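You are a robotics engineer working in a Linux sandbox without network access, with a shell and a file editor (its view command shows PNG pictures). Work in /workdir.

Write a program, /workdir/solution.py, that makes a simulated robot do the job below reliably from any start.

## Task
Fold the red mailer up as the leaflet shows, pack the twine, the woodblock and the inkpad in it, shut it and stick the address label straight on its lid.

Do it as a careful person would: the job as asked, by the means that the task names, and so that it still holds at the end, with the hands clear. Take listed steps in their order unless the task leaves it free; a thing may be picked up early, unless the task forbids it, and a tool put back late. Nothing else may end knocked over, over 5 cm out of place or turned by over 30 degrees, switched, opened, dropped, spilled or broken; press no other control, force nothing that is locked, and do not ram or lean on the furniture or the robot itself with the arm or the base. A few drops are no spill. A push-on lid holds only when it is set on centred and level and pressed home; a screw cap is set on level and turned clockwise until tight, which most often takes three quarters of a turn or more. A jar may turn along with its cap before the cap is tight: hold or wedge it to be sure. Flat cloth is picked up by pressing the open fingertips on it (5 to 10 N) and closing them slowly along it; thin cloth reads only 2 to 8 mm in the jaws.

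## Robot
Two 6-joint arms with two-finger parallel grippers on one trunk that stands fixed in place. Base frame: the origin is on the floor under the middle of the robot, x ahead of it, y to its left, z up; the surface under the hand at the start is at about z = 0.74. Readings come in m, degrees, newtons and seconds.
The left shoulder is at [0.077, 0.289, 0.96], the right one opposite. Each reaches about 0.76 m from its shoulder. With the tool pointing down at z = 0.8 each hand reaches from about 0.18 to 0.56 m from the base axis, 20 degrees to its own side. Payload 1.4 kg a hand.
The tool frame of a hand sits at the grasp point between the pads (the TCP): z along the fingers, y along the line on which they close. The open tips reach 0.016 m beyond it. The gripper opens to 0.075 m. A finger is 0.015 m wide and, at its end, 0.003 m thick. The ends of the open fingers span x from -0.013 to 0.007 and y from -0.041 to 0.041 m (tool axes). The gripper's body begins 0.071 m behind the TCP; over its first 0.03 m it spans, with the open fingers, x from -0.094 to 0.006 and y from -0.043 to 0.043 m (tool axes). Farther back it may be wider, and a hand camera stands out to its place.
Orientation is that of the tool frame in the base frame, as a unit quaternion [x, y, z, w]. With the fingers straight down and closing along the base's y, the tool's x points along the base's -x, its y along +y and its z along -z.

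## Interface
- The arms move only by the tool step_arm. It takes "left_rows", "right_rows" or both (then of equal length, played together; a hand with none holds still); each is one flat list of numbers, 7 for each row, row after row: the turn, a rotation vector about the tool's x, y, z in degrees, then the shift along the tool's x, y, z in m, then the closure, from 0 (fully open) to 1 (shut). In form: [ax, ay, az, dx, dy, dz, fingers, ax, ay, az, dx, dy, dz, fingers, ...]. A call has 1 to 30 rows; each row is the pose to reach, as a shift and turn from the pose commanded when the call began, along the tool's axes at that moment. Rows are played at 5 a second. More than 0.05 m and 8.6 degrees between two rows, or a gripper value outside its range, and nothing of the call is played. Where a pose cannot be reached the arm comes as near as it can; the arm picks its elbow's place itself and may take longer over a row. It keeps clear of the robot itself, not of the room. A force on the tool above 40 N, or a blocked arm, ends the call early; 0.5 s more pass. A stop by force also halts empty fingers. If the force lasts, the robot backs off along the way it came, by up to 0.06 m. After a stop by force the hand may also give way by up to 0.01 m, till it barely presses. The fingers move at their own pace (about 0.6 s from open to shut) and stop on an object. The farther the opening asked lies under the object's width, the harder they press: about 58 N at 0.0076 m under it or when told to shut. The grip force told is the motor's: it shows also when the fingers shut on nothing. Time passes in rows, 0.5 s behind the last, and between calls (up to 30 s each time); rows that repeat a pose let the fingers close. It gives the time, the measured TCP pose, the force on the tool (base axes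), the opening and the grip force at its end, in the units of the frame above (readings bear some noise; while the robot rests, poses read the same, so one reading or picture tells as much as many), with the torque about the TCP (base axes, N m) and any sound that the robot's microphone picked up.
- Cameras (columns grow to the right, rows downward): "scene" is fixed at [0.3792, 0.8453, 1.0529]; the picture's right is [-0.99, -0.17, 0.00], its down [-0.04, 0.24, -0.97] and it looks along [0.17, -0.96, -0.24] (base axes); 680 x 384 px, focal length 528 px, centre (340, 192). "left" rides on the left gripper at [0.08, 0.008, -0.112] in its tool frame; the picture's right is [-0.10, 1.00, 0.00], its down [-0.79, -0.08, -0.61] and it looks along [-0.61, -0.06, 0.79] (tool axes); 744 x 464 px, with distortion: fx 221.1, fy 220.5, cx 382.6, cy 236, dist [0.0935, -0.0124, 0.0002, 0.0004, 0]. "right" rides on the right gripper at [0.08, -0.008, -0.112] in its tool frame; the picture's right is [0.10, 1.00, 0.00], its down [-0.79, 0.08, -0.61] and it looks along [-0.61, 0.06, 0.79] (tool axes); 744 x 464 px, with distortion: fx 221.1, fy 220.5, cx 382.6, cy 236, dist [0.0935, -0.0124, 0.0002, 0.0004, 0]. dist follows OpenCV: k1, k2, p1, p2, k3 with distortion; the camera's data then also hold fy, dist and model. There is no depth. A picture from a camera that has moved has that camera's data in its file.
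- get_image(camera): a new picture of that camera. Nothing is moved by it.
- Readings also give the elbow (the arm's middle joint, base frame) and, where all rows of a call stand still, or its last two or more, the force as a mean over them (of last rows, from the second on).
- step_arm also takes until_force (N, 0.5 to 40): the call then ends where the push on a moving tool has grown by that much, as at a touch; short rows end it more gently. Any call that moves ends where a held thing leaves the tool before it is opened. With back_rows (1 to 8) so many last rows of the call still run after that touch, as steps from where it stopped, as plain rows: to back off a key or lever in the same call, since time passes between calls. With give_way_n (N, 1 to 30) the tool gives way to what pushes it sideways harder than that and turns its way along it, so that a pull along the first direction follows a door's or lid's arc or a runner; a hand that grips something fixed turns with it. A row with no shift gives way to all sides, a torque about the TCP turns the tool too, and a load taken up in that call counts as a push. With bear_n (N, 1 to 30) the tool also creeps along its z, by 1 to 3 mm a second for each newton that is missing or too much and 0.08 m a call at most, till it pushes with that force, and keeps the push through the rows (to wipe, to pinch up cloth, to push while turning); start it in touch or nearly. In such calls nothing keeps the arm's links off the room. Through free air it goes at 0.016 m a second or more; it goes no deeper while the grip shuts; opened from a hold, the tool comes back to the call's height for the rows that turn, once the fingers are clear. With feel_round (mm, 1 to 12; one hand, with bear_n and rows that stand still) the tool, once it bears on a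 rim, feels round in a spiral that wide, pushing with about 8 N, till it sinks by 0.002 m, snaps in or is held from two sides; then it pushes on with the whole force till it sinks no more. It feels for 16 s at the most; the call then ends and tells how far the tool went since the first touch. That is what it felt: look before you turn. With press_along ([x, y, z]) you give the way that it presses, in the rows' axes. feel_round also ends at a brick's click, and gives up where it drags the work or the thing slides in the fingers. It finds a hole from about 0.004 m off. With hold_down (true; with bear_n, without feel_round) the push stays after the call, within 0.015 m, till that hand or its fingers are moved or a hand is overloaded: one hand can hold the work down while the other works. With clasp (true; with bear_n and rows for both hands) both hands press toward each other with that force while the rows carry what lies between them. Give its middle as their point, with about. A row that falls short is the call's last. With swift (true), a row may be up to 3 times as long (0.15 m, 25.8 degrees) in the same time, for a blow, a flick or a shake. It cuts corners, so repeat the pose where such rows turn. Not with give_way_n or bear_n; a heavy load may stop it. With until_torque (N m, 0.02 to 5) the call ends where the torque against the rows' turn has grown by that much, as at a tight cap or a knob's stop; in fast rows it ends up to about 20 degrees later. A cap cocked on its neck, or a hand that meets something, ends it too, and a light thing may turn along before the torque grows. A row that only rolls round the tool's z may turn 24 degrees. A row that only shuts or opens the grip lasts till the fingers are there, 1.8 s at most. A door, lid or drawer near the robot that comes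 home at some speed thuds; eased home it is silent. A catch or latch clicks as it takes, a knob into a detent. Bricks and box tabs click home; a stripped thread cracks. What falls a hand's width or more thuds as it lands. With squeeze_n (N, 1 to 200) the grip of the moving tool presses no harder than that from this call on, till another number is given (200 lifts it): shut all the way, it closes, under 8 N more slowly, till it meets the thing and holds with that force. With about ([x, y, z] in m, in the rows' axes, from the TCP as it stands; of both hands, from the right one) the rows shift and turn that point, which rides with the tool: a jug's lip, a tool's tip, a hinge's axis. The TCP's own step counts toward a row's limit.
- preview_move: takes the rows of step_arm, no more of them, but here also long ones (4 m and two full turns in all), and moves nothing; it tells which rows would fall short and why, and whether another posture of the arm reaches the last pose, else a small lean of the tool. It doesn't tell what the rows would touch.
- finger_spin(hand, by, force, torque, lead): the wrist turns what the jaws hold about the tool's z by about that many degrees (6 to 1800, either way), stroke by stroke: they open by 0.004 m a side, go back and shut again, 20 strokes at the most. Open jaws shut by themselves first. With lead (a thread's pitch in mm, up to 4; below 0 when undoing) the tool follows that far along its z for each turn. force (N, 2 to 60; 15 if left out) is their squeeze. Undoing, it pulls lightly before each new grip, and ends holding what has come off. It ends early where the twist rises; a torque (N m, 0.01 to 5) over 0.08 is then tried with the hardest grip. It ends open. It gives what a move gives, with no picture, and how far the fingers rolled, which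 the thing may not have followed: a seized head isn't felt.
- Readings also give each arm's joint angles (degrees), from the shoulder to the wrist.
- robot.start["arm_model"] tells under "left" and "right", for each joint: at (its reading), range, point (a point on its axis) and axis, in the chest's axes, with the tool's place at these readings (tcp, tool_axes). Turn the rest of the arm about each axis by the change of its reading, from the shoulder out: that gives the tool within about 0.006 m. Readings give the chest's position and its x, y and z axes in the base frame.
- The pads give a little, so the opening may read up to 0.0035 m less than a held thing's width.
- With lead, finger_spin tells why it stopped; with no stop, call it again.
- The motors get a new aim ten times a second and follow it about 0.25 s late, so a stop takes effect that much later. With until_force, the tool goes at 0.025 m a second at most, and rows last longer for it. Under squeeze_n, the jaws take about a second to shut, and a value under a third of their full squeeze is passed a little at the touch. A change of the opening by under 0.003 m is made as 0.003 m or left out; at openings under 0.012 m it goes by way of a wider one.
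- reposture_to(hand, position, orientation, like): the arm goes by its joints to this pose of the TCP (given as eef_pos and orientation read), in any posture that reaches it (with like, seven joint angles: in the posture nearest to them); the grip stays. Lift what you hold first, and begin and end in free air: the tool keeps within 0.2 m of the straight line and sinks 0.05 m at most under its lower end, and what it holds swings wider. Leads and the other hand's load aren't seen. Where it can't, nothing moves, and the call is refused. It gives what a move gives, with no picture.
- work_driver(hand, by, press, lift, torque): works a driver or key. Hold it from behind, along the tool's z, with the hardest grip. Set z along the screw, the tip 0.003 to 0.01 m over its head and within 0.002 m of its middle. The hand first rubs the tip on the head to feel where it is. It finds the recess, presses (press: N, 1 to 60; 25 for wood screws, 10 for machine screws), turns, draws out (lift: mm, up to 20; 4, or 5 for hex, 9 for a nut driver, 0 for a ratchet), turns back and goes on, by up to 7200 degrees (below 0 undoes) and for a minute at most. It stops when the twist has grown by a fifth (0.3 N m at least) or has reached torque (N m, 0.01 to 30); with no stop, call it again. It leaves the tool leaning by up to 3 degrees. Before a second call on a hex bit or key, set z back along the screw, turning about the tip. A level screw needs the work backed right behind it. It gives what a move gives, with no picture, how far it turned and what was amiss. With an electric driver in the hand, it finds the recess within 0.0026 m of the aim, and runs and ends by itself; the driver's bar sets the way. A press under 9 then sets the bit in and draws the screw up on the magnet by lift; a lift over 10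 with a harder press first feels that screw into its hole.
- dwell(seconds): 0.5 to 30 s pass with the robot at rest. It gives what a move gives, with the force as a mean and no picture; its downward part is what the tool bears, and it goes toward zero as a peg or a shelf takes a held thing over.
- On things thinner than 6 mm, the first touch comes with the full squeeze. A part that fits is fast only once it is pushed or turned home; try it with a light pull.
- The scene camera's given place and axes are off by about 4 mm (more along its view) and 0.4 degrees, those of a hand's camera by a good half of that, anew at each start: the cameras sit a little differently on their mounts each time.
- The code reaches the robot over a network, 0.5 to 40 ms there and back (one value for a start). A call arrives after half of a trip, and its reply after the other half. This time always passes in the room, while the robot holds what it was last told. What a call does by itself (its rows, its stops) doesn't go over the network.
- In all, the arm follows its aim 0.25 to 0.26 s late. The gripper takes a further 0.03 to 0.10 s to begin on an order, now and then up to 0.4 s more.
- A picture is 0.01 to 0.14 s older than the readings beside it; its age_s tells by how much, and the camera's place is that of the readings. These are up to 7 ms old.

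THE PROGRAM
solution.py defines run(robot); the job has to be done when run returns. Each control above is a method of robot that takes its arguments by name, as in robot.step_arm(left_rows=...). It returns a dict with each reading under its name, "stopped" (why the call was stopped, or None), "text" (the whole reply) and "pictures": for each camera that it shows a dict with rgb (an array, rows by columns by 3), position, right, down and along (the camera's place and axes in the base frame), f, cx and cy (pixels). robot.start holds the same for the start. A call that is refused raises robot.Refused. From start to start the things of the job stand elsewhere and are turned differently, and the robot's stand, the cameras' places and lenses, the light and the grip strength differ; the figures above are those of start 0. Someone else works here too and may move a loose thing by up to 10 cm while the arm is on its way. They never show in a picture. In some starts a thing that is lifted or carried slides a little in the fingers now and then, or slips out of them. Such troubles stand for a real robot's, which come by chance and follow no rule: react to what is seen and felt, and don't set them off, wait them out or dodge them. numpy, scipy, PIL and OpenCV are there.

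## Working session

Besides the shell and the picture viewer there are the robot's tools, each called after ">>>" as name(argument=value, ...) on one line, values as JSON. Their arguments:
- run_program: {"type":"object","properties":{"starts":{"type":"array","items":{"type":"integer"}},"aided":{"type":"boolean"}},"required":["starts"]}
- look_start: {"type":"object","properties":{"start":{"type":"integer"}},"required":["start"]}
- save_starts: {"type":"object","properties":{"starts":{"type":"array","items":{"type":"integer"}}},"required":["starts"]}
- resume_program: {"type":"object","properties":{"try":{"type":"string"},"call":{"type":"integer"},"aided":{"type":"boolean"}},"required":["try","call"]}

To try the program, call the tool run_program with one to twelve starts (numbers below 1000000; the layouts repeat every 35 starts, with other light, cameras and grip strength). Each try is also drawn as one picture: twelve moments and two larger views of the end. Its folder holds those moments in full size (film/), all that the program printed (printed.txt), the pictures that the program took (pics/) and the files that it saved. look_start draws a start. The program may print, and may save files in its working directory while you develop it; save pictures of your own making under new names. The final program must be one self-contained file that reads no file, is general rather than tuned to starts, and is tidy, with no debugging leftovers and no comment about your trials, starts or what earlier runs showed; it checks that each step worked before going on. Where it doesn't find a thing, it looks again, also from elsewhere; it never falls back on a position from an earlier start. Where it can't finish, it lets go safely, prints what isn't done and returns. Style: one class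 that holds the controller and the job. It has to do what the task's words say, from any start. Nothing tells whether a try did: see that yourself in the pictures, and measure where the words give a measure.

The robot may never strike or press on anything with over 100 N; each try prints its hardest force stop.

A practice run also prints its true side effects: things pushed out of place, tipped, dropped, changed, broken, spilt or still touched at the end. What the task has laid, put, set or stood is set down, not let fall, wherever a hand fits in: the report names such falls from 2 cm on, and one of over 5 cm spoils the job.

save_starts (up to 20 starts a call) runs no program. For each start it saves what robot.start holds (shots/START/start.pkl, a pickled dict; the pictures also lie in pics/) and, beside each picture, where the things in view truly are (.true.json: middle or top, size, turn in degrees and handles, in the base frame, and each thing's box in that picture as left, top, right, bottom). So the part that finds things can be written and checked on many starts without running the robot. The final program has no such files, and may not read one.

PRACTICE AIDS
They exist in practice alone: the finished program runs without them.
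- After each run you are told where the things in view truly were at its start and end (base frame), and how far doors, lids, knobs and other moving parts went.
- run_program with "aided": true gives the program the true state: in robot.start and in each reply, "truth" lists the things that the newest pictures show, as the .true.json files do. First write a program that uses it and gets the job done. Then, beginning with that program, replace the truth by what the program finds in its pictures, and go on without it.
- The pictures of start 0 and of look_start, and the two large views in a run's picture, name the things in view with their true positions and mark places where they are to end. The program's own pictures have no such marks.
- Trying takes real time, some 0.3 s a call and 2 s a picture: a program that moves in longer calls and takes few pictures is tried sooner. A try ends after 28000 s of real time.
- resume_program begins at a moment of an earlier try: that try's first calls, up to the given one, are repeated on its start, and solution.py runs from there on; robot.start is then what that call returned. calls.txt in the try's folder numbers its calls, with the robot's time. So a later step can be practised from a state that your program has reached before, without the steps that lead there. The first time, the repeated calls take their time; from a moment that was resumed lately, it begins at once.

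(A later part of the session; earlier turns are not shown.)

>>> run_program(starts=[531,533,558,527,551,534,544,545,540,525,537,554])

```text
start 531: the program ran to its end; ended at 771 s after 490 calls; force stops 0; side effects: none; picture: runs/111_start531/film.png
truly, at the start (base frame, m): red mailer middle [0.377, -0.02, 0.741], turned 124.0 degrees; twine middle [0.586, 0.315, 0.749], turned -79.0 degrees; red mailer inside top [0.374, -0.022, 0.743], turned 124.0 degrees; woodblock middle [0.352, 0.272, 0.749], turned 63.0 degrees; inkpad middle [0.459, 0.26, 0.749], turned -124.0 degrees; address label middle [0.297, -0.332, 0.815], turned -124.0 degrees; label feeder middle [0.332, -0.356, 0.777], turned -124.0 degrees; folded red t-shirt middle [0.395, -0.595, 0.771], turned -89.0 degrees; folded red t-shirt middle [0.405, -0.591, 0.75], turned -91.0 degrees; red mailer left lid wing middle [0.292, -0.197, 0.741], turned to 0.0 degrees (shut 90.0, open 0.0); red mailer left back ear middle [0.37, -0.158, 0.741], turned to 0.0 degrees (shut 90.0, open 0.0); red mailer left inner wall middle [0.48, -0.17, 0.741], turned to 0.0 degrees (shut 90.0, open 0.0); red mailer left wall top middle [0.462, -0.144, 0.741], turned to 0.0 degrees (shut 90.0, open 0.0); red mailer left outer wall middle [0.444, -0.117, 0.741], turned to -0.0 degrees (shut 90.0, open 0.0); red mailer tuck flap middle [0.171, -0.161, 0.741], turned to -0.0 degrees (shut 90.0, open 0.0); red mailer right inner wall middle [0.275, 0.13, 0.741], turned to 0.0 degrees (shut 90.0, open 0.0)
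truly, at the end (base frame, m): address label middle [0.441, -0.047, 0.799], turned -98.0 degrees; label feeder middle [0.332, -0.356, 0.777], turned -124.0 degrees; red mailer right wall top middle [0.439, -0.11, 0.8], turned to 82.3 degrees (shut 90.0, open 0.0); red mailer right outer wall middle [0.439, -0.113, 0.771], turned to 89.6 degrees (shut 90.0, open 0.0); red mailer right inner wall middle [0.44, -0.106, 0.772], turned to 96.9 degrees (shut 90.0, open 0.0); red mailer right lid wing middle [0.441, -0.098, 0.776], turned to 102.0 degrees (shut 90.0, open 0.0); red mailer left wall top middle [0.458, 0.059, 0.8], turned to 86.7 degrees (shut 90.0, open 0.0); red mailer left outer wall middle [0.459, 0.063, 0.771], turned to 89.5 degrees (shut 90.0, open 0.0); red mailer left inner wall middle [0.458, 0.056, 0.771], turned to 92.6 degrees (shut 90.0, open 0.0); red mailer left lid wing middle [0.458, 0.046, 0.776], turned to 103.3 degrees (shut 90.0, open 0.0); folded red t-shirt middle [0.395, -0.595, 0.771], turned -89.0 degrees; red mailer lid middle [0.45, -0.025, 0.797], turned to 91.5 degrees (shut 90.0, open 0.0); folded red t-shirt middle [0.405, -0.591, 0.75], turned -91.0 degrees; red mailer front wall middle [0.392, -0.019, 0.77], turned to 89.4 degrees (shut 90.0, open 0.0); red mailer tuck flap middle [0.396, -0.019, 0.769], turned to 88.0 degrees (shut 90.0, open 0.0); red mailer back wall middle [0.505, -0.032, 0.771], turned to 90.9 degrees (shut 90.0, open 0.0)
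truly, parts that move: red mailer left lid wing turns from 90 (shut) to 0 (open) degrees: 0 at the start, 0 to 172 on the way, 103.3 at the end; red mailer left back ear turns from 90 (shut) to 0 (open) degrees: 0 at the start, -50.7 to 171.1 on the way, 89.5 at the end; red mailer left inner wall turns from 90 (shut) to 0 (open) degrees: 0 at the start, 0 to 106.8 on the way, 92.6 at the end; red mailer left wall top turns from 90 (shut) to 0 (open) degrees: 0 at the start, -0.2 to 99.3 on the way, 86.7 at the end; red mailer left outer wall turns from 90 (shut) to 0 (open) degrees: -0 at the start, -0 to 90.4 on the way, 89.5 at the end; red mailer tuck flap turns from 90 (shut) to 0 (open) degrees: -0 at the start, -19.9 to 116 on the way, 88 at the end; red mailer right inner wall turns from 90 (shut) to 0 (open) degrees: 0 at the start, 0 to 111.3 on the way, 96.9 at the end; red mailer right wall top turns from 90 (shut) to 0 (open) degrees: 0 at the start, 0 to 99.3 on the way, 82.3 at the end

start 533: the program ran to its end; ended at 850 s after 546 calls; force stops 0; side effects: none; picture: runs/111_start533/film.png
truly, at the start (base frame, m): red mailer middle [0.47, -0.074, 0.741], turned -114.0 degrees; twine middle [0.405, 0.149, 0.749], turned -34.0 degrees; red mailer inside top [0.474, -0.075, 0.743], turned -114.0 degrees; woodblock middle [0.574, 0.284, 0.749], turned -128.0 degrees; inkpad middle [0.771, 0.209, 0.749], turned 106.0 degrees; address label middle [0.645, -0.359, 0.815], turned -66.0 degrees; red mailer right front ear middle [0.349, -0.14, 0.741], turned to -0.0 degrees (shut 90.0, open 0.0); red mailer right wall top middle [0.409, -0.211, 0.741], turned to 0.0 degrees (shut 90.0, open 0.0); red mailer right outer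 wall middle [0.422, -0.181, 0.741], turned to -0.0 degrees (shut 90.0, open 0.0); red mailer right inner wall middle [0.396, -0.24, 0.741], turned to 0.0 degrees (shut 90.0, open 0.0); red mailer left front ear middle [0.438, 0.061, 0.741], turned to -0.0 degrees (shut 90.0, open 0.0); red mailer front wall middle [0.392, -0.039, 0.741], turned to 0.0 degrees (shut 90.0, open 0.0); red mailer right back ear middle [0.503, -0.208, 0.741], turned to 0.0 degrees (shut 90.0, open 0.0); red mailer left inner wall middle [0.544, 0.092, 0.741], turned to 0.0 degrees (shut 90.0, open 0.0); red mailer left wall top middle [0.531, 0.063, 0.741], turned to 0.0 degrees (shut 90.0, open 0.0); red mailer back wall middle [0.548, -0.108, 0.741], turned to -0.0 degrees (shut 90.0, open 0.0)
truly, at the end (base frame, m): red mailer middle [0.437, -0.016, 0.741], turned -55.0 degrees; address label middle [0.445, -0.031, 0.799], turned -54.0 degrees; red mailer right front ear middle [0.46, -0.104, 0.769], turned to 89.5 degrees (shut 90.0, open 0.0); red mailer left wall top middle [0.387, 0.054, 0.799], turned to 92.7 degrees (shut 90.0, open 0.0); red mailer right wall top middle [0.486, -0.086, 0.799], turned to 94.4 degrees (shut 90.0, open 0.0); red mailer left outer wall middle [0.386, 0.056, 0.771], turned to 89.5 degrees (shut 90.0, open 0.0); red mailer left inner wall middle [0.39, 0.05, 0.771], turned to 86.6 degrees (shut 90.0, open 0.0); red mailer front wall middle [0.39, -0.049, 0.77], turned to 89.4 degrees (shut 90.0, open 0.0); red mailer tuck flap middle [0.393, -0.047, 0.769], turned to 88.0 degrees (shut 90.0, open 0.0); red mailer left lid wing middle [0.395, 0.043, 0.776], turned to 103.2 degrees (shut 90.0, open 0.0); red mailer right outer wall middle [0.488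, -0.088, 0.771], turned to 89.5 degrees (shut 90.0, open 0.0); red mailer right inner wall middle [0.484, -0.082, 0.77], turned to 84.8 degrees (shut 90.0, open 0.0); red mailer right lid wing middle [0.479, -0.075, 0.776], turned to 102.1 degrees (shut 90.0, open 0.0); red mailer lid middle [0.437, -0.016, 0.797], turned to 91.5 degrees (shut 90.0, open 0.0); red mailer back wall middle [0.482, 0.016, 0.771], turned to 90.9 degrees (shut 90.0, open 0.0); label feeder middle [0.685, -0.342, 0.777], turned -66.0 degrees
truly, parts that move: red mailer right front ear turns from 90 (shut) to 0 (open) degrees: -0 at the start, -18.4 to 165.1 on the way, 89.5 at the end; red mailer right wall top turns from 90 (shut) to 0 (open) degrees: 0 at the start, -0.1 to 99.3 on the way, 94.4 at the end; red mailer right outer wall turns from 90 (shut) to 0 (open) degrees: -0 at the start, -0 to 90.5 on the way, 89.5 at the end; red mailer right inner wall turns from 90 (shut) to 0 (open) degrees: 0 at the start, 0 to 110.3 on the way, 84.8 at the end; red mailer left front ear turns from 90 (shut) to 0 (open) degrees: -0 at the start, -44.4 to 164.8 on the way, 89.5 at the end; red mailer front wall turns from 90 (shut) to 0 (open) degrees: 0 at the start, 0 to 153 on the way, 89.4 at the end; red mailer right back ear turns from 90 (shut) to 0 (open) degrees: 0 at the start, -51 to 162.9 on the way, 89.5 at the end; red mailer left inner wall turns from 90 (shut) to 0 (open) degrees: 0 at the start, 0 to 104.1 on the way, 86.6 at the end

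start 558: the program ran to its end; ended at 615 s after 392 calls; force stops 0; side effects: kit stamp on the floor; picture: runs/111_start558/film.png
truly, at the start (base frame, m): red mailer middle [0.284, -0.236, 0.741], turned -103.0 degrees; twine middle [0.422, 0.033, 0.749], turned 81.0 degrees; red mailer inside top [0.288, -0.237, 0.743], turned -103.0 degrees; woodblock middle [0.305, 0.047, 0.749], turned 85.0 degrees; inkpad middle [0.477, -0.094, 0.749], turned -172.0 degrees; address label middle [0.079, -0.589, 0.815], turned -140.0 degrees; red mailer right outer wall middle [0.258, -0.351, 0.741], turned to -0.0 degrees (shut 90.0, open 0.0); red mailer right wall top middle [0.251, -0.382, 0.741], turned to 0.0 degrees (shut 90.0, open 0.0); red mailer right inner wall middle [0.243, -0.413, 0.741], turned to 0.0 degrees (shut 90.0, open 0.0); red mailer right front ear middle [0.178, -0.324, 0.741], turned to -0.0 degrees (shut 90.0, open 0.0); red mailer right back ear middle [0.342, -0.362, 0.741], turned to 0.0 degrees (shut 90.0, open 0.0); red mailer front wall middle [0.201, -0.217, 0.741], turned to 0.0 degrees (shut 90.0, open 0.0); red mailer back wall middle [0.368, -0.256, 0.741], turned to -0.0 degrees (shut 90.0, open 0.0); red mailer right lid wing middle [0.428, -0.37, 0.741], turned to 0.0 degrees (shut 90.0, open 0.0); red mailer lid middle [0.449, -0.274, 0.741], turned to -0.0 degrees (shut 90.0, open 0.0); red mailer left outer wall middle [0.311, -0.122, 0.741], turned to -0.0 degrees (shut 90.0, open 0.0)
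truly, at the end (base frame, m): red mailer middle [0.432, -0.058, 0.741], turned -105.0 degrees; twine middle [0.267, -0.523, 0.749], turned -29.0 degrees; inkpad middle [0.296, -0.49, 0.749], turned 150.0 degrees; address label middle [0.079, -0.589, 0.815], turned -140.0 degrees; red mailer right lid wing middle [0.478, -0.172, 0.853], turned to -0.3 degrees (shut 90.0, open 0.0); red mailer right wall top middle [0.411, -0.141, 0.8], turned to 82.8 degrees (shut 90.0, open 0.0); red mailer right outer wall middle [0.41, -0.144, 0.771], turned to 89.6 degrees (shut 90.0, open 0.0); red mailer right inner wall middle [0.412, -0.137, 0.772], turned to 96.5 degrees (shut 90.0, open 0.0); leaflet middle [0.526, -0.509, 0.873], turned -137.0 degrees; red mailer tuck flap middle [0.524, -0.082, 0.929], turned to 1.5 degrees (shut 90.0, open 0.0); red mailer lid middle [0.503, -0.076, 0.852], turned to -15.5 degrees (shut 90.0, open 0.0); red mailer front wall middle [0.377, -0.044, 0.77], turned to 89.2 degrees (shut 90.0, open 0.0); red mailer left wall top middle [0.454, 0.024, 0.8], turned to 85.2 degrees (shut 90.0, open 0.0); red mailer back wall middle [0.488, -0.072, 0.771], turned to 89.2 degrees (shut 90.0, open 0.0); red mailer left outer wall middle [0.455, 0.028, 0.771], turned to 89.5 degrees (shut 90.0, open 0.0); red mailer left inner wall middle [0.453, 0.021, 0.772], turned to 94.1 degrees (shut 90.0, open 0.0)
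truly, parts that move: red mailer right outer wall turns from 90 (shut) to 0 (open) degrees: -0 at the start, -2 to 90.5 on the way, 89.6 at the end; red mailer right wall top turns from 90 (shut) to 0 (open) degrees: 0 at the start, 0 to 99.2 on the way, 82.8 at the end; red mailer right inner wall turns from 90 (shut) to 0 (open) degrees: 0 at the start, 0 to 111.6 on the way, 96.5 at the end; red mailer right front ear turns from 90 (shut) to 0 (open) degrees: -0 at the start, -53.5 to 165.2 on the way, 89.5 at the end; red mailer right back ear turns from 90 (shut) to 0 (open) degrees: 0 at the start, -48 to 166.5 on the way, 89.5 at the end; red mailer front wall turns from 90 (shut) to 0 (open) degrees: 0 at the start, 0 to 155.4 on the way, 89.2 at the end; red mailer back wall turns from 90 (shut) to 0 (open) degrees: -0 at the start, -0.1 to 153.8 on the way, 89.2 at the end; red mailer right lid wing turns from 90 (shut) to 0 (open) degrees: 0 at the start, -0.9 to 0.4 on the way, -0.3 at the end
Stopped, as the twine could not be moved. Not done: pack the twine, pack the woodblock, pack the inkpad, fold the wings, shut the lid, stick the label on.

start 527: the program ran to its end; ended at 846 s after 532 calls; force stops 0; side effects: none; picture: runs/111_start527/film.png
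truly, at the start (base frame, m): red mailer middle [0.356, -0.052, 0.741], turned -87.0 degrees; twine middle [0.532, 0.299, 0.749], turned 71.0 degrees; red mailer inside top [0.36, -0.052, 0.743], turned -87.0 degrees; woodblock middle [0.648, 0.156, 0.749], turned -138.0 degrees; inkpad middle [0.417, 0.219, 0.749], turned -46.0 degrees; address label middle [0.485, -0.29, 0.815], turned -107.0 degrees; red mailer left inner wall middle [0.347, 0.13, 0.741], turned to 0.0 degrees (shut 90.0, open 0.0); red mailer left wall top middle [0.349, 0.098, 0.741], turned to 0.0 degrees (shut 90.0, open 0.0); red mailer left outer wall middle [0.351, 0.066, 0.741], turned to -0.0 degrees (shut 90.0, open 0.0); red mailer front wall middle [0.271, -0.056, 0.741], turned to 0.0 degrees (shut 90.0, open 0.0); red mailer left back ear middle [0.435, 0.062, 0.741], turned to 0.0 degrees (shut 90.0, open 0.0); red mailer left front ear middle [0.267, 0.054, 0.741], turned to -0.0 degrees (shut 90.0, open 0.0); red mailer right front ear middle [0.278, -0.166, 0.741], turned to -0.0 degrees (shut 90.0, open 0.0); red mailer right outer wall middle [0.362, -0.169, 0.741], turned to -0.0 degrees (shut 90.0, open 0.0); red mailer right wall top middle [0.364, -0.202, 0.741], turned to 0.0 degrees (shut 90.0, open 0.0); red mailer left lid wing middle [0.522, 0.055, 0.741], turned to 0.0 degrees (shut 90.0, open 0.0)
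truly, at the end (base frame, m): red mailer middle [0.439, -0.005, 0.741], turned -56.0 degrees; address label middle [0.447, -0.016, 0.799], turned -55.0 degrees; label feeder middle [0.526, -0.302, 0.777], turned -107.0 degrees; red mailer left wall top middle [0.392, 0.066, 0.8], turned to 86.5 degrees (shut 90.0, open 0.0); red mailer left outer wall middle [0.39, 0.069, 0.771], turned to 89.5 degrees (shut 90.0, open 0.0); red mailer left inner wall middle [0.394, 0.063, 0.771], turned to 92.7 degrees (shut 90.0, open 0.0); red mailer left lid wing middle [0.399, 0.056, 0.776], turned to 103.2 degrees (shut 90.0, open 0.0); red mailer right wall top middle [0.486, -0.075, 0.799], turned to 92.9 degrees (shut 90.0, open 0.0); red mailer front wall middle [0.392, -0.036, 0.77], turned to 89.4 degrees (shut 90.0, open 0.0); red mailer right outer wall middle [0.488, -0.078, 0.771], turned to 89.5 degrees (shut 90.0, open 0.0); red mailer tuck flap middle [0.394, -0.035, 0.769], turned to 88.0 degrees (shut 90.0, open 0.0); red mailer right inner wall middle [0.484, -0.072, 0.771], turned to 86.4 degrees (shut 90.0, open 0.0); red mailer right lid wing middle [0.48, -0.065, 0.776], turned to 102.0 degrees (shut 90.0, open 0.0); red mailer lid middle [0.439, -0.004, 0.797], turned to 91.5 degrees (shut 90.0, open 0.0); red mailer back wall middle [0.486, 0.026, 0.771], turned to 90.9 degrees (shut 90.0, open 0.0); folded red t-shirt middle [0.445, -0.645, 0.771], turned -89.0 degrees
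truly, parts that move: red mailer left inner wall turns from 90 (shut) to 0 (open) degrees: 0 at the start, 0 to 110.6 on the way, 92.7 at the end; red mailer left wall top turns from 90 (shut) to 0 (open) degrees: 0 at the start, 0 to 99.1 on the way, 86.5 at the end; red mailer left outer wall turns from 90 (shut) to 0 (open) degrees: -0 at the start, -0 to 90.5 on the way, 89.5 at the end; red mailer front wall turns from 90 (shut) to 0 (open) degrees: 0 at the start, 0 to 151.9 on the way, 89.4 at the end; red mailer left back ear turns from 90 (shut) to 0 (open) degrees: 0 at the start, -53 to 172 on the way, 89.9 at the end; red mailer left front ear turns from 90 (shut) to 0 (open) degrees: -0 at the start, -40.4 to 166.9 on the way, 89.5 at the end; red mailer right front ear turns from 90 (shut) to 0 (open) degrees: -0 at the start, -40.4 to 158.3 on the way, 89.5 at the end; red mailer right outer wall turns from 90 (shut) to 0 (open) degrees: -0 at the start, -0.1 to 90.4 on the way, 89.5 at the end

start 551: the program ran to its end; ended at 830 s after 513 calls; force stops 0; side effects: none; picture: runs/111_start551/film.png
truly, at the start (base frame, m): red mailer middle [0.421, 0.083, 0.741], turned -61.0 degrees; twine middle [0.221, 0.311, 0.749], turned 142.0 degrees; red mailer inside top [0.424, 0.085, 0.743], turned -61.0 degrees; woodblock middle [0.43, 0.366, 0.749], turned 90.0 degrees; inkpad middle [0.431, 0.291, 0.749], turned -20.0 degrees; address label middle [0.505, -0.259, 0.815], turned -63.0 degrees; red mailer front wall middle [0.346, 0.041, 0.741], turned to 0.0 degrees (shut 90.0, open 0.0); red mailer right front ear middle [0.401, -0.054, 0.741], turned to -0.0 degrees (shut 90.0, open 0.0); red mailer left inner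 wall middle [0.332, 0.241, 0.741], turned to 0.0 degrees (shut 90.0, open 0.0); red mailer left wall top middle [0.347, 0.213, 0.741], turned to 0.0 degrees (shut 90.0, open 0.0); red mailer left outer wall middle [0.363, 0.185, 0.741], turned to -0.0 degrees (shut 90.0, open 0.0); red mailer left front ear middle [0.293, 0.137, 0.741], turned to -0.0 degrees (shut 90.0, open 0.0); red mailer left back ear middle [0.44, 0.22, 0.741], turned to 0.0 degrees (shut 90.0, open 0.0); red mailer right outer wall middle [0.478, -0.02, 0.741], turned to -0.0 degrees (shut 90.0, open 0.0); red mailer right wall top middle [0.494, -0.048, 0.741], turned to 0.0 degrees (shut 90.0, open 0.0); red mailer right inner wall middle [0.51, -0.076, 0.741], turned to 0.0 degrees (shut 90.0, open 0.0)
truly, at the end (base frame, m): red mailer middle [0.439, -0.017, 0.741], turned -52.0 degrees; address label middle [0.451, -0.028, 0.799], turned -52.0 degrees; label feeder middle [0.544, -0.239, 0.777], turned -63.0 degrees; folded red t-shirt middle [0.395, -0.545, 0.771], turned -89.0 degrees; red mailer left wall top middle [0.387, 0.051, 0.8], turned to 89.8 degrees (shut 90.0, open 0.0); folded red t-shirt middle [0.405, -0.541, 0.75], turned -91.0 degrees; red mailer right wall top middle [0.491, -0.084, 0.8], turned to 87.2 degrees (shut 90.0, open 0.0); red mailer left outer wall middle [0.385, 0.053, 0.771], turned to 89.5 degrees (shut 90.0, open 0.0); red mailer front wall middle [0.394, -0.051, 0.77], turned to 89.4 degrees (shut 90.0, open 0.0); red mailer left inner wall middle [0.389, 0.048, 0.771], turned to 89.5 degrees (shut 90.0, open 0.0); red mailer tuck flap middle [0.397, -0.049, 0.769], turned to 88.0 degrees (shut 90.0, open 0.0); red mailer left lid wing middle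 [0.396, 0.041, 0.776], turned to 103.2 degrees (shut 90.0, open 0.0); red mailer right outer wall middle [0.493, -0.087, 0.771], turned to 89.5 degrees (shut 90.0, open 0.0); red mailer right inner wall middle [0.489, -0.081, 0.771], turned to 92.1 degrees (shut 90.0, open 0.0); red mailer right lid wing middle [0.484, -0.074, 0.776], turned to 102.0 degrees (shut 90.0, open 0.0); red mailer lid middle [0.44, -0.016, 0.797], turned to 91.5 degrees (shut 90.0, open 0.0)
truly, parts that move: red mailer front wall turns from 90 (shut) to 0 (open) degrees: 0 at the start, 0 to 153.8 on the way, 89.4 at the end; red mailer right front ear turns from 90 (shut) to 0 (open) degrees: -0 at the start, -47.5 to 161.7 on the way, 89.5 at the end; red mailer left inner wall turns from 90 (shut) to 0 (open) degrees: 0 at the start, -0.1 to 111.6 on the way, 89.5 at the end; red mailer left wall top turns from 90 (shut) to 0 (open) degrees: 0 at the start, 0 to 99.1 on the way, 89.8 at the end; red mailer left outer wall turns from 90 (shut) to 0 (open) degrees: -0 at the start, -0 to 90.5 on the way, 89.5 at the end; red mailer left front ear turns from 90 (shut) to 0 (open) degrees: -0 at the start, -47.5 to 164 on the way, 89.5 at the end; red mailer left back ear turns from 90 (shut) to 0 (open) degrees: 0 at the start, -50.7 to 172 on the way, 89.5 at the end; red mailer right outer wall turns from 90 (shut) to 0 (open) degrees: -0 at the start, -0 to 90.4 on the way, 89.5 at the end

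start 534: the program ran to its end; ended at 805 s after 500 calls; force stops 0; side effects: none; picture: runs/111_start534/film.png
truly, at the start (base frame, m): red mailer middle [0.548, -0.07, 0.741], turned 115.0 degrees; twine middle [0.733, 0.188, 0.749], turned -88.0 degrees; red mailer inside top [0.544, -0.072, 0.743], turned 115.0 degrees; woodblock middle [0.604, 0.172, 0.749], turned 47.0 degrees; inkpad middle [0.401, 0.165, 0.749], turned -62.0 degrees; address label middle [0.442, -0.442, 0.815], turned -129.0 degrees; red mailer tuck flap middle [0.321, -0.174, 0.741], turned to -0.0 degrees (shut 90.0, open 0.0); red mailer lid middle [0.394, -0.141, 0.741], turned to -0.0 degrees (shut 90.0, open 0.0); red mailer left lid wing middle [0.434, -0.23, 0.741], turned to 0.0 degrees (shut 90.0, open 0.0); red mailer right lid wing middle [0.352, -0.052, 0.741], turned to 0.0 degrees (shut 90.0, open 0.0); red mailer back wall middle [0.47, -0.106, 0.741], turned to -0.0 degrees (shut 90.0, open 0.0); red mailer left back ear middle [0.517, -0.205, 0.741], turned to 0.0 degrees (shut 90.0, open 0.0); red mailer right back ear middle [0.425, -0.005, 0.741], turned to 0.0 degrees (shut 90.0, open 0.0); red mailer left outer wall middle [0.597, -0.177, 0.741], turned to -0.0 degrees (shut 90.0, open 0.0); red mailer left wall top middle [0.61, -0.206, 0.741], turned to 0.0 degrees (shut 90.0, open 0.0); red mailer right outer wall middle [0.499, 0.037, 0.741], turned to -0.0 degrees (shut 90.0, open 0.0)
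truly, at the end (base frame, m): red mailer middle [0.451, -0.003, 0.741], turned -54.0 degrees; address label middle [0.456, -0.019, 0.799], turned -54.0 degrees; label feeder middle [0.475, -0.469, 0.777], turned -129.0 degrees; red mailer left wall top middle [0.401, 0.067, 0.8], turned to 85.4 degrees (shut 90.0, open 0.0); red mailer left outer wall middle [0.399, 0.069, 0.771], turned to 89.5 degrees (shut 90.0, open 0.0); red mailer left inner wall middle [0.404, 0.064, 0.772], turned to 93.9 degrees (shut 90.0, open 0.0); red mailer left lid wing middle [0.409, 0.056, 0.776], turned to 103.2 degrees (shut 90.0, open 0.0); red mailer right wall top middle [0.501, -0.072, 0.8], turned to 85.4 degrees (shut 90.0, open 0.0); red mailer front wall middle [0.405, -0.036, 0.77], turned to 89.4 degrees (shut 90.0, open 0.0); red mailer tuck flap middle [0.407, -0.034, 0.769], turned to 88.0 degrees (shut 90.0, open 0.0); red mailer right outer wall middle [0.503, -0.075, 0.771], turned to 89.5 degrees (shut 90.0, open 0.0); red mailer right inner wall middle [0.498, -0.069, 0.772], turned to 93.8 degrees (shut 90.0, open 0.0); red mailer right lid wing middle [0.494, -0.061, 0.776], turned to 102.1 degrees (shut 90.0, open 0.0); red mailer lid middle [0.452, -0.002, 0.797], turned to 91.5 degrees (shut 90.0, open 0.0); red mailer back wall middle [0.497, 0.03, 0.771], turned to 90.9 degrees (shut 90.0, open 0.0)
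truly, parts that move: red mailer tuck flap turns from 90 (shut) to 0 (open) degrees: -0 at the start, -18.7 to 116 on the way, 88 at the end; red mailer lid turns from 90 (shut) to 0 (open) degrees: -0 at the start, -35.2 to 91.5 on the way, 91.5 at the end; red mailer left lid wing turns from 90 (shut) to 0 (open) degrees: 0 at the start, 0 to 172 on the way, 103.2 at the end; red mailer right lid wing turns from 90 (shut) to 0 (open) degrees: 0 at the start, -1.5 to 172 on the way, 102.1 at the end; red mailer back wall turns from 90 (shut) to 0 (open) degrees: -0 at the start, -0.1 to 151.2 on the way, 90.9 at the end; red mailer left back ear turns from 90 (shut) to 0 (open) degrees: 0 at the start, -16.4 to 172 on the way, 89.5 at the end; red mailer right back ear turns from 90 (shut) to 0 (open) degrees: 0 at the start, -38.9 to 157.9 on the way, 89.5 at the end; red mailer left outer wall turns from 90 (shut) to 0 (open) degrees: -0 at the start, -0 to 90.5 on the way, 89.5 at the end

start 544: the program ran to its end; ended at 813 s after 513 calls; force stops 0; side effects: none; picture: runs/111_start544/film.png
truly, at the start (base frame, m): red mailer middle [0.275, -0.028, 0.741], turned -83.0 degrees; twine middle [0.472, 0.225, 0.749], turned 43.0 degrees; red mailer inside top [0.279, -0.027, 0.743], turned -83.0 degrees; woodblock middle [0.217, 0.259, 0.749], turned 157.0 degrees; inkpad middle [0.586, 0.168, 0.749], turned 124.0 degrees; address label middle [0.444, -0.318, 0.815], turned -82.0 degrees; red mailer right back ear middle [0.372, -0.127, 0.741], turned to 0.0 degrees (shut 90.0, open 0.0); red mailer right outer wall middle [0.289, -0.145, 0.741], turned to -0.0 degrees (shut 90.0, open 0.0); red mailer back wall middle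 [0.36, -0.017, 0.741], turned to -0.0 degrees (shut 90.0, open 0.0); red mailer right wall top middle [0.294, -0.177, 0.741], turned to 0.0 degrees (shut 90.0, open 0.0); red mailer right inner wall middle [0.297, -0.208, 0.741], turned to 0.0 degrees (shut 90.0, open 0.0); red mailer right lid wing middle [0.456, -0.104, 0.741], turned to 0.0 degrees (shut 90.0, open 0.0); red mailer right front ear middle [0.205, -0.147, 0.741], turned to -0.0 degrees (shut 90.0, open 0.0); red mailer front wall middle [0.19, -0.039, 0.741], turned to 0.0 degrees (shut 90.0, open 0.0); red mailer lid middle [0.443, -0.007, 0.741], turned to -0.0 degrees (shut 90.0, open 0.0); red mailer left back ear middle [0.345, 0.091, 0.741], turned to 0.0 degrees (shut 90.0, open 0.0)
truly, at the end (base frame, m): red mailer middle [0.431, 0.0, 0.741], turned -54.0 degrees; address label middle [0.442, -0.014, 0.799], turned -54.0 degrees; label feeder middle [0.486, -0.312, 0.777], turned -82.0 degrees; red mailer left wall top middle [0.381, 0.069, 0.8], turned to 86.4 degrees (shut 90.0, open 0.0); red mailer left outer wall middle [0.38, 0.072, 0.771], turned to 89.5 degrees (shut 90.0, open 0.0); red mailer left inner wall middle [0.384, 0.066, 0.771], turned to 92.9 degrees (shut 90.0, open 0.0); red mailer left lid wing middle [0.39, 0.059, 0.776], turned to 103.2 degrees (shut 90.0, open 0.0); red mailer right wall top middle [0.48, -0.069, 0.799], turned to 92.7 degrees (shut 90.0, open 0.0); red mailer front wall middle [0.385, -0.033, 0.77], turned to 89.4 degrees (shut 90.0, open 0.0); red mailer right outer wall middle [0.482, -0.072, 0.771], turned to 89.5 degrees (shut 90.0, open 0.0); red mailer tuck flap middle [0.387, -0.031, 0.769], turned to 88.0 degrees (shut 90.0, open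 0.0); red mailer right inner wall middle [0.478, -0.066, 0.771], turned to 86.6 degrees (shut 90.0, open 0.0); red mailer right lid wing middle [0.474, -0.059, 0.776], turned to 102.0 degrees (shut 90.0, open 0.0); red mailer lid middle [0.432, 0.0, 0.797], turned to 91.5 degrees (shut 90.0, open 0.0); red mailer back wall middle [0.477, 0.032, 0.771], turned to 90.9 degrees (shut 90.0, open 0.0); folded red t-shirt middle [0.345, -0.645, 0.771], turned -89.0 degrees
truly, parts that move: red mailer right back ear turns from 90 (shut) to 0 (open) degrees: 0 at the start, -50.2 to 165.3 on the way, 89.5 at the end; red mailer right outer wall turns from 90 (shut) to 0 (open) degrees: -0 at the start, -0.1 to 90.4 on the way, 89.5 at the end; red mailer back wall turns from 90 (shut) to 0 (open) degrees: -0 at the start, -0.1 to 154.3 on the way, 90.9 at the end; red mailer right wall top turns from 90 (shut) to 0 (open) degrees: 0 at the start, 0 to 99.2 on the way, 92.7 at the end; red mailer right inner wall turns from 90 (shut) to 0 (open) degrees: 0 at the start, 0 to 110 on the way, 86.6 at the end; red mailer right lid wing turns from 90 (shut) to 0 (open) degrees: 0 at the start, -1.3 to 172 on the way, 102 at the end; red mailer right front ear turns from 90 (shut) to 0 (open) degrees: -0 at the start, -54.4 to 163.3 on the way, 89.5 at the end; red mailer front wall turns from 90 (shut) to 0 (open) degrees: 0 at the start, 0 to 155.7 on the way, 89.4 at the end

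start 545: the program ran to its end; ended at 223 s after 143 calls; force stops 0; side effects: none; picture: runs/111_start545/film.png
truly, at the start (base frame, m): red mailer middle [0.342, -0.207, 0.741], turned -93.0 degrees; twine middle [0.48, 0.134, 0.749], turned -164.0 degrees; red mailer inside top [0.346, -0.207, 0.743], turned -93.0 degrees; woodblock middle [0.263, 0.134, 0.749], turned -42.0 degrees; inkpad middle [0.42, 0.067, 0.749], turned 165.0 degrees; address label middle [0.237, -0.465, 0.815], turned -110.0 degrees; red mailer front wall middle [0.257, -0.203, 0.741], turned to 0.0 degrees (shut 90.0, open 0.0); red mailer right outer wall middle [0.337, -0.324, 0.741], turned to -0.0 degrees (shut 90.0, open 0.0); red mailer right front ear middle [0.253, -0.313, 0.741], turned to -0.0 degrees (shut 90.0, open 0.0); red mailer right wall top middle [0.335, -0.356, 0.741], turned to 0.0 degrees (shut 90.0, open 0.0); red mailer back wall middle [0.428, -0.211, 0.741], turned to -0.0 degrees (shut 90.0, open 0.0); red mailer right back ear middle [0.421, -0.32, 0.741], turned to 0.0 degrees (shut 90.0, open 0.0); red mailer right inner wall middle [0.334, -0.388, 0.741], turned to 0.0 degrees (shut 90.0, open 0.0); red mailer left front ear middle [0.263, -0.093, 0.741], turned to -0.0 degrees (shut 90.0, open 0.0); red mailer left outer wall middle [0.347, -0.089, 0.741], turned to -0.0 degrees (shut 90.0, open 0.0); red mailer left back ear middle [0.431, -0.101, 0.741], turned to 0.0 degrees (shut 90.0, open 0.0)
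truly, at the end (base frame, m): red mailer middle [0.342, -0.207, 0.741], turned -93.0 degrees; twine middle [0.291, 0.223, 0.749], turned 77.0 degrees; red mailer inside top [0.346, -0.207, 0.743], turned -93.0 degrees; woodblock middle [0.325, 0.185, 0.749], turned -65.0 degrees; inkpad middle [0.556, 0.213, 0.749], turned -61.0 degrees; address label middle [0.237, -0.465, 0.815], turned -110.0 degrees; label feeder middle [0.277, -0.479, 0.777], turned -110.0 degrees; red mailer right inner wall middle [0.334, -0.388, 0.741], turned to 0.0 degrees (shut 90.0, open 0.0); red mailer right wall top middle [0.335, -0.356, 0.741], turned to 0.0 degrees (shut 90.0, open 0.0); red mailer right front ear middle [0.253, -0.313, 0.741], turned to -0.0 degrees (shut 90.0, open 0.0); red mailer right outer wall middle [0.337, -0.324, 0.741], turned to -0.0 degrees (shut 90.0, open 0.0); red mailer right back ear middle [0.421, -0.32, 0.741], turned to 0.0 degrees (shut 90.0, open 0.0); red mailer front wall middle [0.257, -0.203, 0.741], turned to 0.0 degrees (shut 90.0, open 0.0); red mailer back wall middle [0.428, -0.211, 0.741], turned to -0.0 degrees (shut 90.0, open 0.0); red mailer right lid wing middle [0.508, -0.313, 0.741], turned to 0.0 degrees (shut 90.0, open 0.0); red mailer left front ear middle [0.263, -0.093, 0.741], turned to -0.0 degrees (shut 90.0, open 0.0)
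truly, parts that move: red mailer front wall turns from 90 (shut) to 0 (open) degrees: 0 at the start, 0 to 0 on the way, 0 at the end; red mailer right outer wall turns from 90 (shut) to 0 (open) degrees: -0 at the start, -0 to -0 on the way, -0 at the end; red mailer right front ear turns from 90 (shut) to 0 (open) degrees: -0 at the start, -0 to -0 on the way, -0 at the end; red mailer right wall top turns from 90 (shut) to 0 (open) degrees: 0 at the start, 0 to 0 on the way, 0 at the end; red mailer back wall turns from 90 (shut) to 0 (open) degrees: -0 at the start, -0 to -0 on the way, -0 at the end; red mailer right back ear turns from 90 (shut) to 0 (open) degrees: 0 at the start, 0 to 0 on the way, 0 at the end; red mailer right inner wall turns from 90 (shut) to 0 (open) degrees: 0 at the start, 0 to 0 on the way, 0 at the end; red mailer left front ear turns from 90 (shut) to 0 (open) degrees: -0 at the start, -0 to -0 on the way, -0 at the end
Stopped, as the woodblock could not be moved. Not done: lay the blank ready, raise the front wall, raise the back wall, square both walls, fold the right side, fold the left side, pack the twine, pack the woodblock, pack the inkpad, fold the wings, shut the lid, stick the label on.

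start 540: the program ran to its end; ended at 836 s after 511 calls; force stops 0; side effects: none; picture: runs/111_start540/film.png
truly, at the start (base frame, m): red mailer middle [0.325, -0.111, 0.741], turned -71.0 degrees; twine middle [0.538, 0.232, 0.749], turned 7.0 degrees; red mailer inside top [0.329, -0.11, 0.743], turned -71.0 degrees; woodblock middle [0.221, 0.208, 0.749], turned -35.0 degrees; inkpad middle [0.409, 0.165, 0.749], turned -168.0 degrees; address label middle [0.356, -0.436, 0.815], turned -98.0 degrees; red mailer right outer wall middle [0.364, -0.222, 0.741], turned to -0.0 degrees (shut 90.0, open 0.0); red mailer right wall top middle [0.375, -0.252, 0.741], turned to 0.0 degrees (shut 90.0, open 0.0); red mailer left inner wall middle [0.265, 0.061, 0.741], turned to 0.0 degrees (shut 90.0, open 0.0); red mailer right back ear middle [0.441, -0.187, 0.741], turned to 0.0 degrees (shut 90.0, open 0.0); red mailer right front ear middle [0.282, -0.242, 0.741], turned to -0.0 degrees (shut 90.0, open 0.0); red mailer right inner wall middle [0.385, -0.282, 0.741], turned to 0.0 degrees (shut 90.0, open 0.0); red mailer left wall top middle [0.276, 0.031, 0.741], turned to 0.0 degrees (shut 90.0, open 0.0); red mailer front wall middle [0.245, -0.139, 0.741], turned to 0.0 degrees (shut 90.0, open 0.0); red mailer back wall middle [0.406, -0.083, 0.741], turned to -0.0 degrees (shut 90.0, open 0.0); red mailer left back ear middle [0.368, 0.021, 0.741], turned to 0.0 degrees (shut 90.0, open 0.0)
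truly, at the end (base frame, m): red mailer middle [0.438, -0.006, 0.741], turned -54.0 degrees; address label middle [0.447, -0.023, 0.799], turned -55.0 degrees; label feeder middle [0.399, -0.442, 0.777], turned -98.0 degrees; red mailer left wall top middle [0.388, 0.063, 0.8], turned to 84.2 degrees (shut 90.0, open 0.0); red mailer left outer wall middle [0.387, 0.066, 0.771], turned to 89.5 degrees (shut 90.0, open 0.0); red mailer left inner wall middle [0.391, 0.06, 0.772], turned to 95.0 degrees (shut 90.0, open 0.0); red mailer left lid wing middle [0.397, 0.053, 0.776], turned to 103.2 degrees (shut 90.0, open 0.0); red mailer right front ear middle [0.462, -0.094, 0.769], turned to 89.5 degrees (shut 90.0, open 0.0); red mailer right wall top middle [0.488, -0.075, 0.8], turned to 90.2 degrees (shut 90.0, open 0.0); red mailer front wall middle [0.392, -0.039, 0.77], turned to 89.4 degrees (shut 90.0, open 0.0); red mailer tuck flap middle [0.394, -0.037, 0.769], turned to 88.1 degrees (shut 90.0, open 0.0); red mailer right outer wall middle [0.489, -0.078, 0.771], turned to 89.5 degrees (shut 90.0, open 0.0); red mailer right inner wall middle [0.485, -0.072, 0.771], turned to 89.1 degrees (shut 90.0, open 0.0); red mailer right lid wing middle [0.481, -0.065, 0.776], turned to 102.0 degrees (shut 90.0, open 0.0); red mailer lid middle [0.438, -0.006, 0.797], turned to 91.4 degrees (shut 90.0, open 0.0); red mailer back wall middle [0.484, 0.026, 0.771], turned to 91.0 degrees (shut 90.0, open 0.0)
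truly, parts that move: red mailer right outer wall turns from 90 (shut) to 0 (open) degrees: -0 at the start, -0 to 90.5 on the way, 89.5 at the end; red mailer right wall top turns from 90 (shut) to 0 (open) degrees: 0 at the start, 0 to 99.2 on the way, 90.2 at the end; red mailer left inner wall turns from 90 (shut) to 0 (open) degrees: 0 at the start, 0 to 109.8 on the way, 95 at the end; red mailer right back ear turns from 90 (shut) to 0 (open) degrees: 0 at the start, -45.3 to 162 on the way, 89.5 at the end; red mailer right front ear turns from 90 (shut) to 0 (open) degrees: -0 at the start, -53.7 to 163.8 on the way, 89.5 at the end; red mailer right inner wall turns from 90 (shut) to 0 (open) degrees: 0 at the start, 0 to 108.3 on the way, 89.1 at the end; red mailer left wall top turns from 90 (shut) to 0 (open) degrees: 0 at the start, 0 to 99 on the way, 84.2 at the end; red mailer front wall turns from 90 (shut) to 0 (open) degrees: 0 at the start, 0 to 155.6 on the way, 89.4 at the end

start 525: the program ran to its end; ended at 778 s after 485 calls; force stops 0; side effects: none; picture: runs/111_start525/film.png
truly, at the start (base frame, m): red mailer middle [0.474, -0.103, 0.741], turned -37.0 degrees; twine middle [0.672, 0.295, 0.749], turned 90.0 degrees; red mailer inside top [0.477, -0.1, 0.743], turned -37.0 degrees; woodblock middle [0.413, 0.23, 0.749], turned 170.0 degrees; inkpad middle [0.558, 0.28, 0.749], turned 117.0 degrees; address label middle [0.399, -0.369, 0.815], turned -76.0 degrees; red mailer left front ear middle [0.336, -0.106, 0.741], turned to -0.0 degrees (shut 90.0, open 0.0); red mailer left outer wall middle [0.38, -0.033, 0.741], turned to -0.0 degrees (shut 90.0, open 0.0); red mailer left wall top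 middle [0.354, -0.014, 0.741], turned to 0.0 degrees (shut 90.0, open 0.0); red mailer front wall middle [0.423, -0.172, 0.741], turned to 0.0 degrees (shut 90.0, open 0.0); red mailer left inner wall middle [0.328, 0.005, 0.741], turned to 0.0 degrees (shut 90.0, open 0.0); red mailer left back ear middle [0.436, 0.03, 0.741], turned to 0.0 degrees (shut 90.0, open 0.0); red mailer right front ear middle [0.512, -0.236, 0.741], turned to -0.0 degrees (shut 90.0, open 0.0); label feeder middle [0.441, -0.358, 0.777], turned -76.0 degrees; red mailer back wall middle [0.525, -0.035, 0.741], turned to -0.0 degrees (shut 90.0, open 0.0); red mailer right outer wall middle [0.568, -0.173, 0.741], turned to -0.0 degrees (shut 90.0, open 0.0)
truly, at the end (base frame, m): red mailer middle [0.441, -0.004, 0.741], turned -55.0 degrees; address label middle [0.452, -0.02, 0.799], turned -55.0 degrees; label feeder middle [0.441, -0.358, 0.777], turned -76.0 degrees; red mailer left wall top middle [0.391, 0.065, 0.799], turned to 91.7 degrees (shut 90.0, open 0.0); red mailer left outer wall middle [0.389, 0.068, 0.771], turned to 89.5 degrees (shut 90.0, open 0.0); red mailer left inner wall middle [0.393, 0.062, 0.771], turned to 87.6 degrees (shut 90.0, open 0.0); red mailer left lid wing middle [0.399, 0.055, 0.776], turned to 103.2 degrees (shut 90.0, open 0.0); red mailer right wall top middle [0.49, -0.073, 0.8], turned to 89.0 degrees (shut 90.0, open 0.0); red mailer front wall middle [0.394, -0.037, 0.77], turned to 89.4 degrees (shut 90.0, open 0.0); red mailer tuck flap middle [0.397, -0.035, 0.769], turned to 88.1 degrees (shut 90.0, open 0.0); red mailer right outer wall middle [0.492, -0.076, 0.771], turned to 89.5 degrees (shut 90.0, open 0.0); red mailer right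 inner wall middle [0.488, -0.07, 0.771], turned to 90.3 degrees (shut 90.0, open 0.0); red mailer right lid wing middle [0.483, -0.063, 0.776], turned to 102.2 degrees (shut 90.0, open 0.0); red mailer lid middle [0.441, -0.004, 0.797], turned to 91.5 degrees (shut 90.0, open 0.0); red mailer back wall middle [0.486, 0.029, 0.771], turned to 90.9 degrees (shut 90.0, open 0.0); folded red t-shirt middle [0.495, -0.594, 0.771], turned -89.0 degrees
truly, parts that move: red mailer left front ear turns from 90 (shut) to 0 (open) degrees: -0 at the start, -46.7 to 167.4 on the way, 89.5 at the end; red mailer left outer wall turns from 90 (shut) to 0 (open) degrees: -0 at the start, -0 to 90.5 on the way, 89.5 at the end; red mailer left wall top turns from 90 (shut) to 0 (open) degrees: 0 at the start, -0.1 to 99 on the way, 91.7 at the end; red mailer front wall turns from 90 (shut) to 0 (open) degrees: 0 at the start, 0 to 153.6 on the way, 89.4 at the end; red mailer left inner wall turns from 90 (shut) to 0 (open) degrees: 0 at the start, 0 to 106 on the way, 87.6 at the end; red mailer left back ear turns from 90 (shut) to 0 (open) degrees: 0 at the start, -39.2 to 172 on the way, 89.5 at the end; red mailer right front ear turns from 90 (shut) to 0 (open) degrees: -0 at the start, -46.7 to 160.6 on the way, 89.5 at the end; red mailer back wall turns from 90 (shut) to 0 (open) degrees: -0 at the start, -0.1 to 151.3 on the way, 90.9 at the end

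start 537: the program ran to its end; ended at 842 s after 525 calls; force stops 0; side effects: none; picture: runs/111_start537/film.png
truly, at the start (base frame, m): red mailer middle [0.381, -0.043, 0.741], turned 157.0 degrees; twine middle [0.504, 0.132, 0.749], turned -179.0 degrees; red mailer inside top [0.38, -0.047, 0.743], turned 157.0 degrees; woodblock middle [0.327, 0.229, 0.749], turned 2.0 degrees; inkpad middle [0.477, 0.212, 0.749], turned -24.0 degrees; address label middle [0.514, -0.404, 0.815], turned -116.0 degrees; red mailer back wall middle [0.348, -0.122, 0.741], turned to -0.0 degrees (shut 90.0, open 0.0); red mailer lid middle [0.314, -0.199, 0.741], turned to -0.0 degrees (shut 90.0, open 0.0); red mailer right back ear middle [0.247, -0.077, 0.741], turned to 0.0 degrees (shut 90.0, open 0.0); red mailer right lid wing middle [0.224, -0.161, 0.741], turned to 0.0 degrees (shut 90.0, open 0.0); red mailer right front ear middle [0.314, 0.078, 0.741], turned to -0.0 degrees (shut 90.0, open 0.0); red mailer tuck flap middle [0.283, -0.272, 0.741], turned to -0.0 degrees (shut 90.0, open 0.0); red mailer left lid wing middle [0.404, -0.238, 0.741], turned to 0.0 degrees (shut 90.0, open 0.0); red mailer left back ear middle [0.449, -0.164, 0.741], turned to 0.0 degrees (shut 90.0, open 0.0); red mailer right outer wall middle [0.273, 0.003, 0.741], turned to -0.0 degrees (shut 90.0, open 0.0); red mailer front wall middle [0.415, 0.035, 0.741], turned to 0.0 degrees (shut 90.0, open 0.0)
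truly, at the end (base frame, m): red mailer middle [0.438, -0.02, 0.741], turned -55.0 degrees; address label middle [0.447, -0.033, 0.799], turned -56.0 degrees; red mailer left wall top middle [0.39, 0.05, 0.8], turned to 85.5 degrees (shut 90.0, open 0.0); label feeder middle [0.553, -0.423, 0.777], turned -116.0 degrees; red mailer right wall top middle [0.487, -0.09, 0.799], turned to 93.5 degrees (shut 90.0, open 0.0); red mailer left outer wall middle [0.388, 0.053, 0.771], turned to 89.5 degrees (shut 90.0, open 0.0); red mailer left inner wall middle [0.392, 0.047, 0.772], turned to 93.8 degrees (shut 90.0, open 0.0); red mailer left lid wing middle [0.398, 0.04, 0.776], turned to 103.2 degrees (shut 90.0, open 0.0); red mailer front wall middle [0.392, -0.052, 0.77], turned to 89.4 degrees (shut 90.0, open 0.0); red mailer tuck flap middle [0.394, -0.05, 0.769], turned to 88.1 degrees (shut 90.0, open 0.0); red mailer right outer wall middle [0.489, -0.092, 0.771], turned to 89.5 degrees (shut 90.0, open 0.0); red mailer right inner wall middle [0.485, -0.087, 0.771], turned to 85.8 degrees (shut 90.0, open 0.0); red mailer right lid wing middle [0.48, -0.079, 0.776], turned to 101.9 degrees (shut 90.0, open 0.0); red mailer lid middle [0.439, -0.019, 0.797], turned to 91.5 degrees (shut 90.0, open 0.0); red mailer back wall middle [0.484, 0.012, 0.771], turned to 90.9 degrees (shut 90.0, open 0.0); folded red t-shirt middle [0.395, -0.695, 0.771], turned -89.0 degrees
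truly, parts that move: red mailer back wall turns from 90 (shut) to 0 (open) degrees: -0 at the start, -0.1 to 154.5 on the way, 90.9 at the end; red mailer lid turns from 90 (shut) to 0 (open) degrees: -0 at the start, -38.9 to 91.5 on the way, 91.5 at the end; red mailer right back ear turns from 90 (shut) to 0 (open) degrees: 0 at the start, -50.8 to 164.2 on the way, 89.5 at the end; red mailer right lid wing turns from 90 (shut) to 0 (open) degrees: 0 at the start, -1.2 to 172 on the way, 101.9 at the end; red mailer right front ear turns from 90 (shut) to 0 (open) degrees: -0 at the start, -49.9 to 165.2 on the way, 89.5 at the end; red mailer tuck flap turns from 90 (shut) to 0 (open) degrees: -0 at the start, -19.3 to 116 on the way, 88.1 at the end; red mailer left lid wing turns from 90 (shut) to 0 (open) degrees: 0 at the start, 0 to 172 on the way, 103.2 at the end; red mailer left back ear turns from 90 (shut) to 0 (open) degrees: 0 at the start, -21.9 to 172 on the way, 89.5 at the end

start 554: the program ran to its end; ended at 795 s after 512 calls; force stops 0; side effects: none; picture: runs/111_start554/film.png
truly, at the start (base frame, m): red mailer middle [0.411, 0.034, 0.741], turned -65.0 degrees; twine middle [0.315, 0.319, 0.749], turned -155.0 degrees; red mailer inside top [0.414, 0.036, 0.743], turned -65.0 degrees; woodblock middle [0.558, 0.348, 0.749], turned -114.0 degrees; inkpad middle [0.402, 0.289, 0.749], turned -105.0 degrees; address label middle [0.397, -0.339, 0.815], turned -68.0 degrees; label feeder middle [0.437, -0.323, 0.777], turned -68.0 degrees; red mailer left inner wall middle [0.334, 0.199, 0.741], turned to 0.0 degrees (shut 90.0, open 0.0); red mailer left wall top middle [0.347, 0.17, 0.741], turned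 to 0.0 degrees (shut 90.0, open 0.0); folded red t-shirt middle [0.445, -0.595, 0.771], turned -89.0 degrees; red mailer left outer wall middle [0.361, 0.141, 0.741], turned to -0.0 degrees (shut 90.0, open 0.0); folded red t-shirt middle [0.455, -0.59, 0.75], turned -91.0 degrees; red mailer left front ear middle [0.288, 0.098, 0.741], turned to -0.0 degrees (shut 90.0, open 0.0); red mailer left back ear middle [0.44, 0.169, 0.741], turned to 0.0 degrees (shut 90.0, open 0.0); red mailer left lid wing middle [0.523, 0.195, 0.741], turned to 0.0 degrees (shut 90.0, open 0.0); red mailer right front ear middle [0.381, -0.101, 0.741], turned to -0.0 degrees (shut 90.0, open 0.0)
truly, at the end (base frame, m): red mailer middle [0.437, -0.001, 0.741], turned -57.0 degrees; address label middle [0.446, -0.017, 0.799], turned -58.0 degrees; label feeder middle [0.437, -0.323, 0.777], turned -68.0 degrees; red mailer left wall top middle [0.391, 0.07, 0.799], turned to 92.6 degrees (shut 90.0, open 0.0); red mailer left outer wall middle [0.389, 0.073, 0.771], turned to 89.5 degrees (shut 90.0, open 0.0); red mailer left inner wall middle [0.393, 0.067, 0.771], turned to 86.7 degrees (shut 90.0, open 0.0); red mailer left lid wing middle [0.398, 0.06, 0.776], turned to 103.2 degrees (shut 90.0, open 0.0); red mailer right wall top middle [0.483, -0.073, 0.799], turned to 92.6 degrees (shut 90.0, open 0.0); red mailer right outer wall middle [0.485, -0.076, 0.771], turned to 89.5 degrees (shut 90.0, open 0.0); red mailer right inner wall middle [0.481, -0.07, 0.771], turned to 86.7 degrees (shut 90.0, open 0.0); red mailer front wall middle [0.389, -0.032, 0.77], turned to 89.4 degrees (shut 90.0, open 0.0); red mailer right lid wing middle [0.477, -0.062, 0.776], turned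 to 101.9 degrees (shut 90.0, open 0.0); red mailer tuck flap middle [0.392, -0.03, 0.769], turned to 88.0 degrees (shut 90.0, open 0.0); folded red t-shirt middle [0.445, -0.595, 0.771], turned -89.0 degrees; folded red t-shirt middle [0.455, -0.59, 0.75], turned -91.0 degrees; red mailer lid middle [0.437, -0.001, 0.797], turned to 91.5 degrees (shut 90.0, open 0.0)
truly, parts that move: red mailer left inner wall turns from 90 (shut) to 0 (open) degrees: 0 at the start, 0 to 110.9 on the way, 86.7 at the end; red mailer left wall top turns from 90 (shut) to 0 (open) degrees: 0 at the start, 0 to 99.1 on the way, 92.6 at the end; red mailer left outer wall turns from 90 (shut) to 0 (open) degrees: -0 at the start, -0 to 90.4 on the way, 89.5 at the end; red mailer left front ear turns from 90 (shut) to 0 (open) degrees: -0 at the start, -46.3 to 161.7 on the way, 89.5 at the end; red mailer left back ear turns from 90 (shut) to 0 (open) degrees: 0 at the start, -52.5 to 172 on the way, 89.5 at the end; red mailer left lid wing turns from 90 (shut) to 0 (open) degrees: 0 at the start, 0 to 172 on the way, 103.2 at the end; red mailer right front ear turns from 90 (shut) to 0 (open) degrees: -0 at the start, -19.4 to 164.1 on the way, 89.5 at the end; red mailer right inner wall turns from 90 (shut) to 0 (open) degrees: 0 at the start, 0 to 106 on the way, 86.7 at the end
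```

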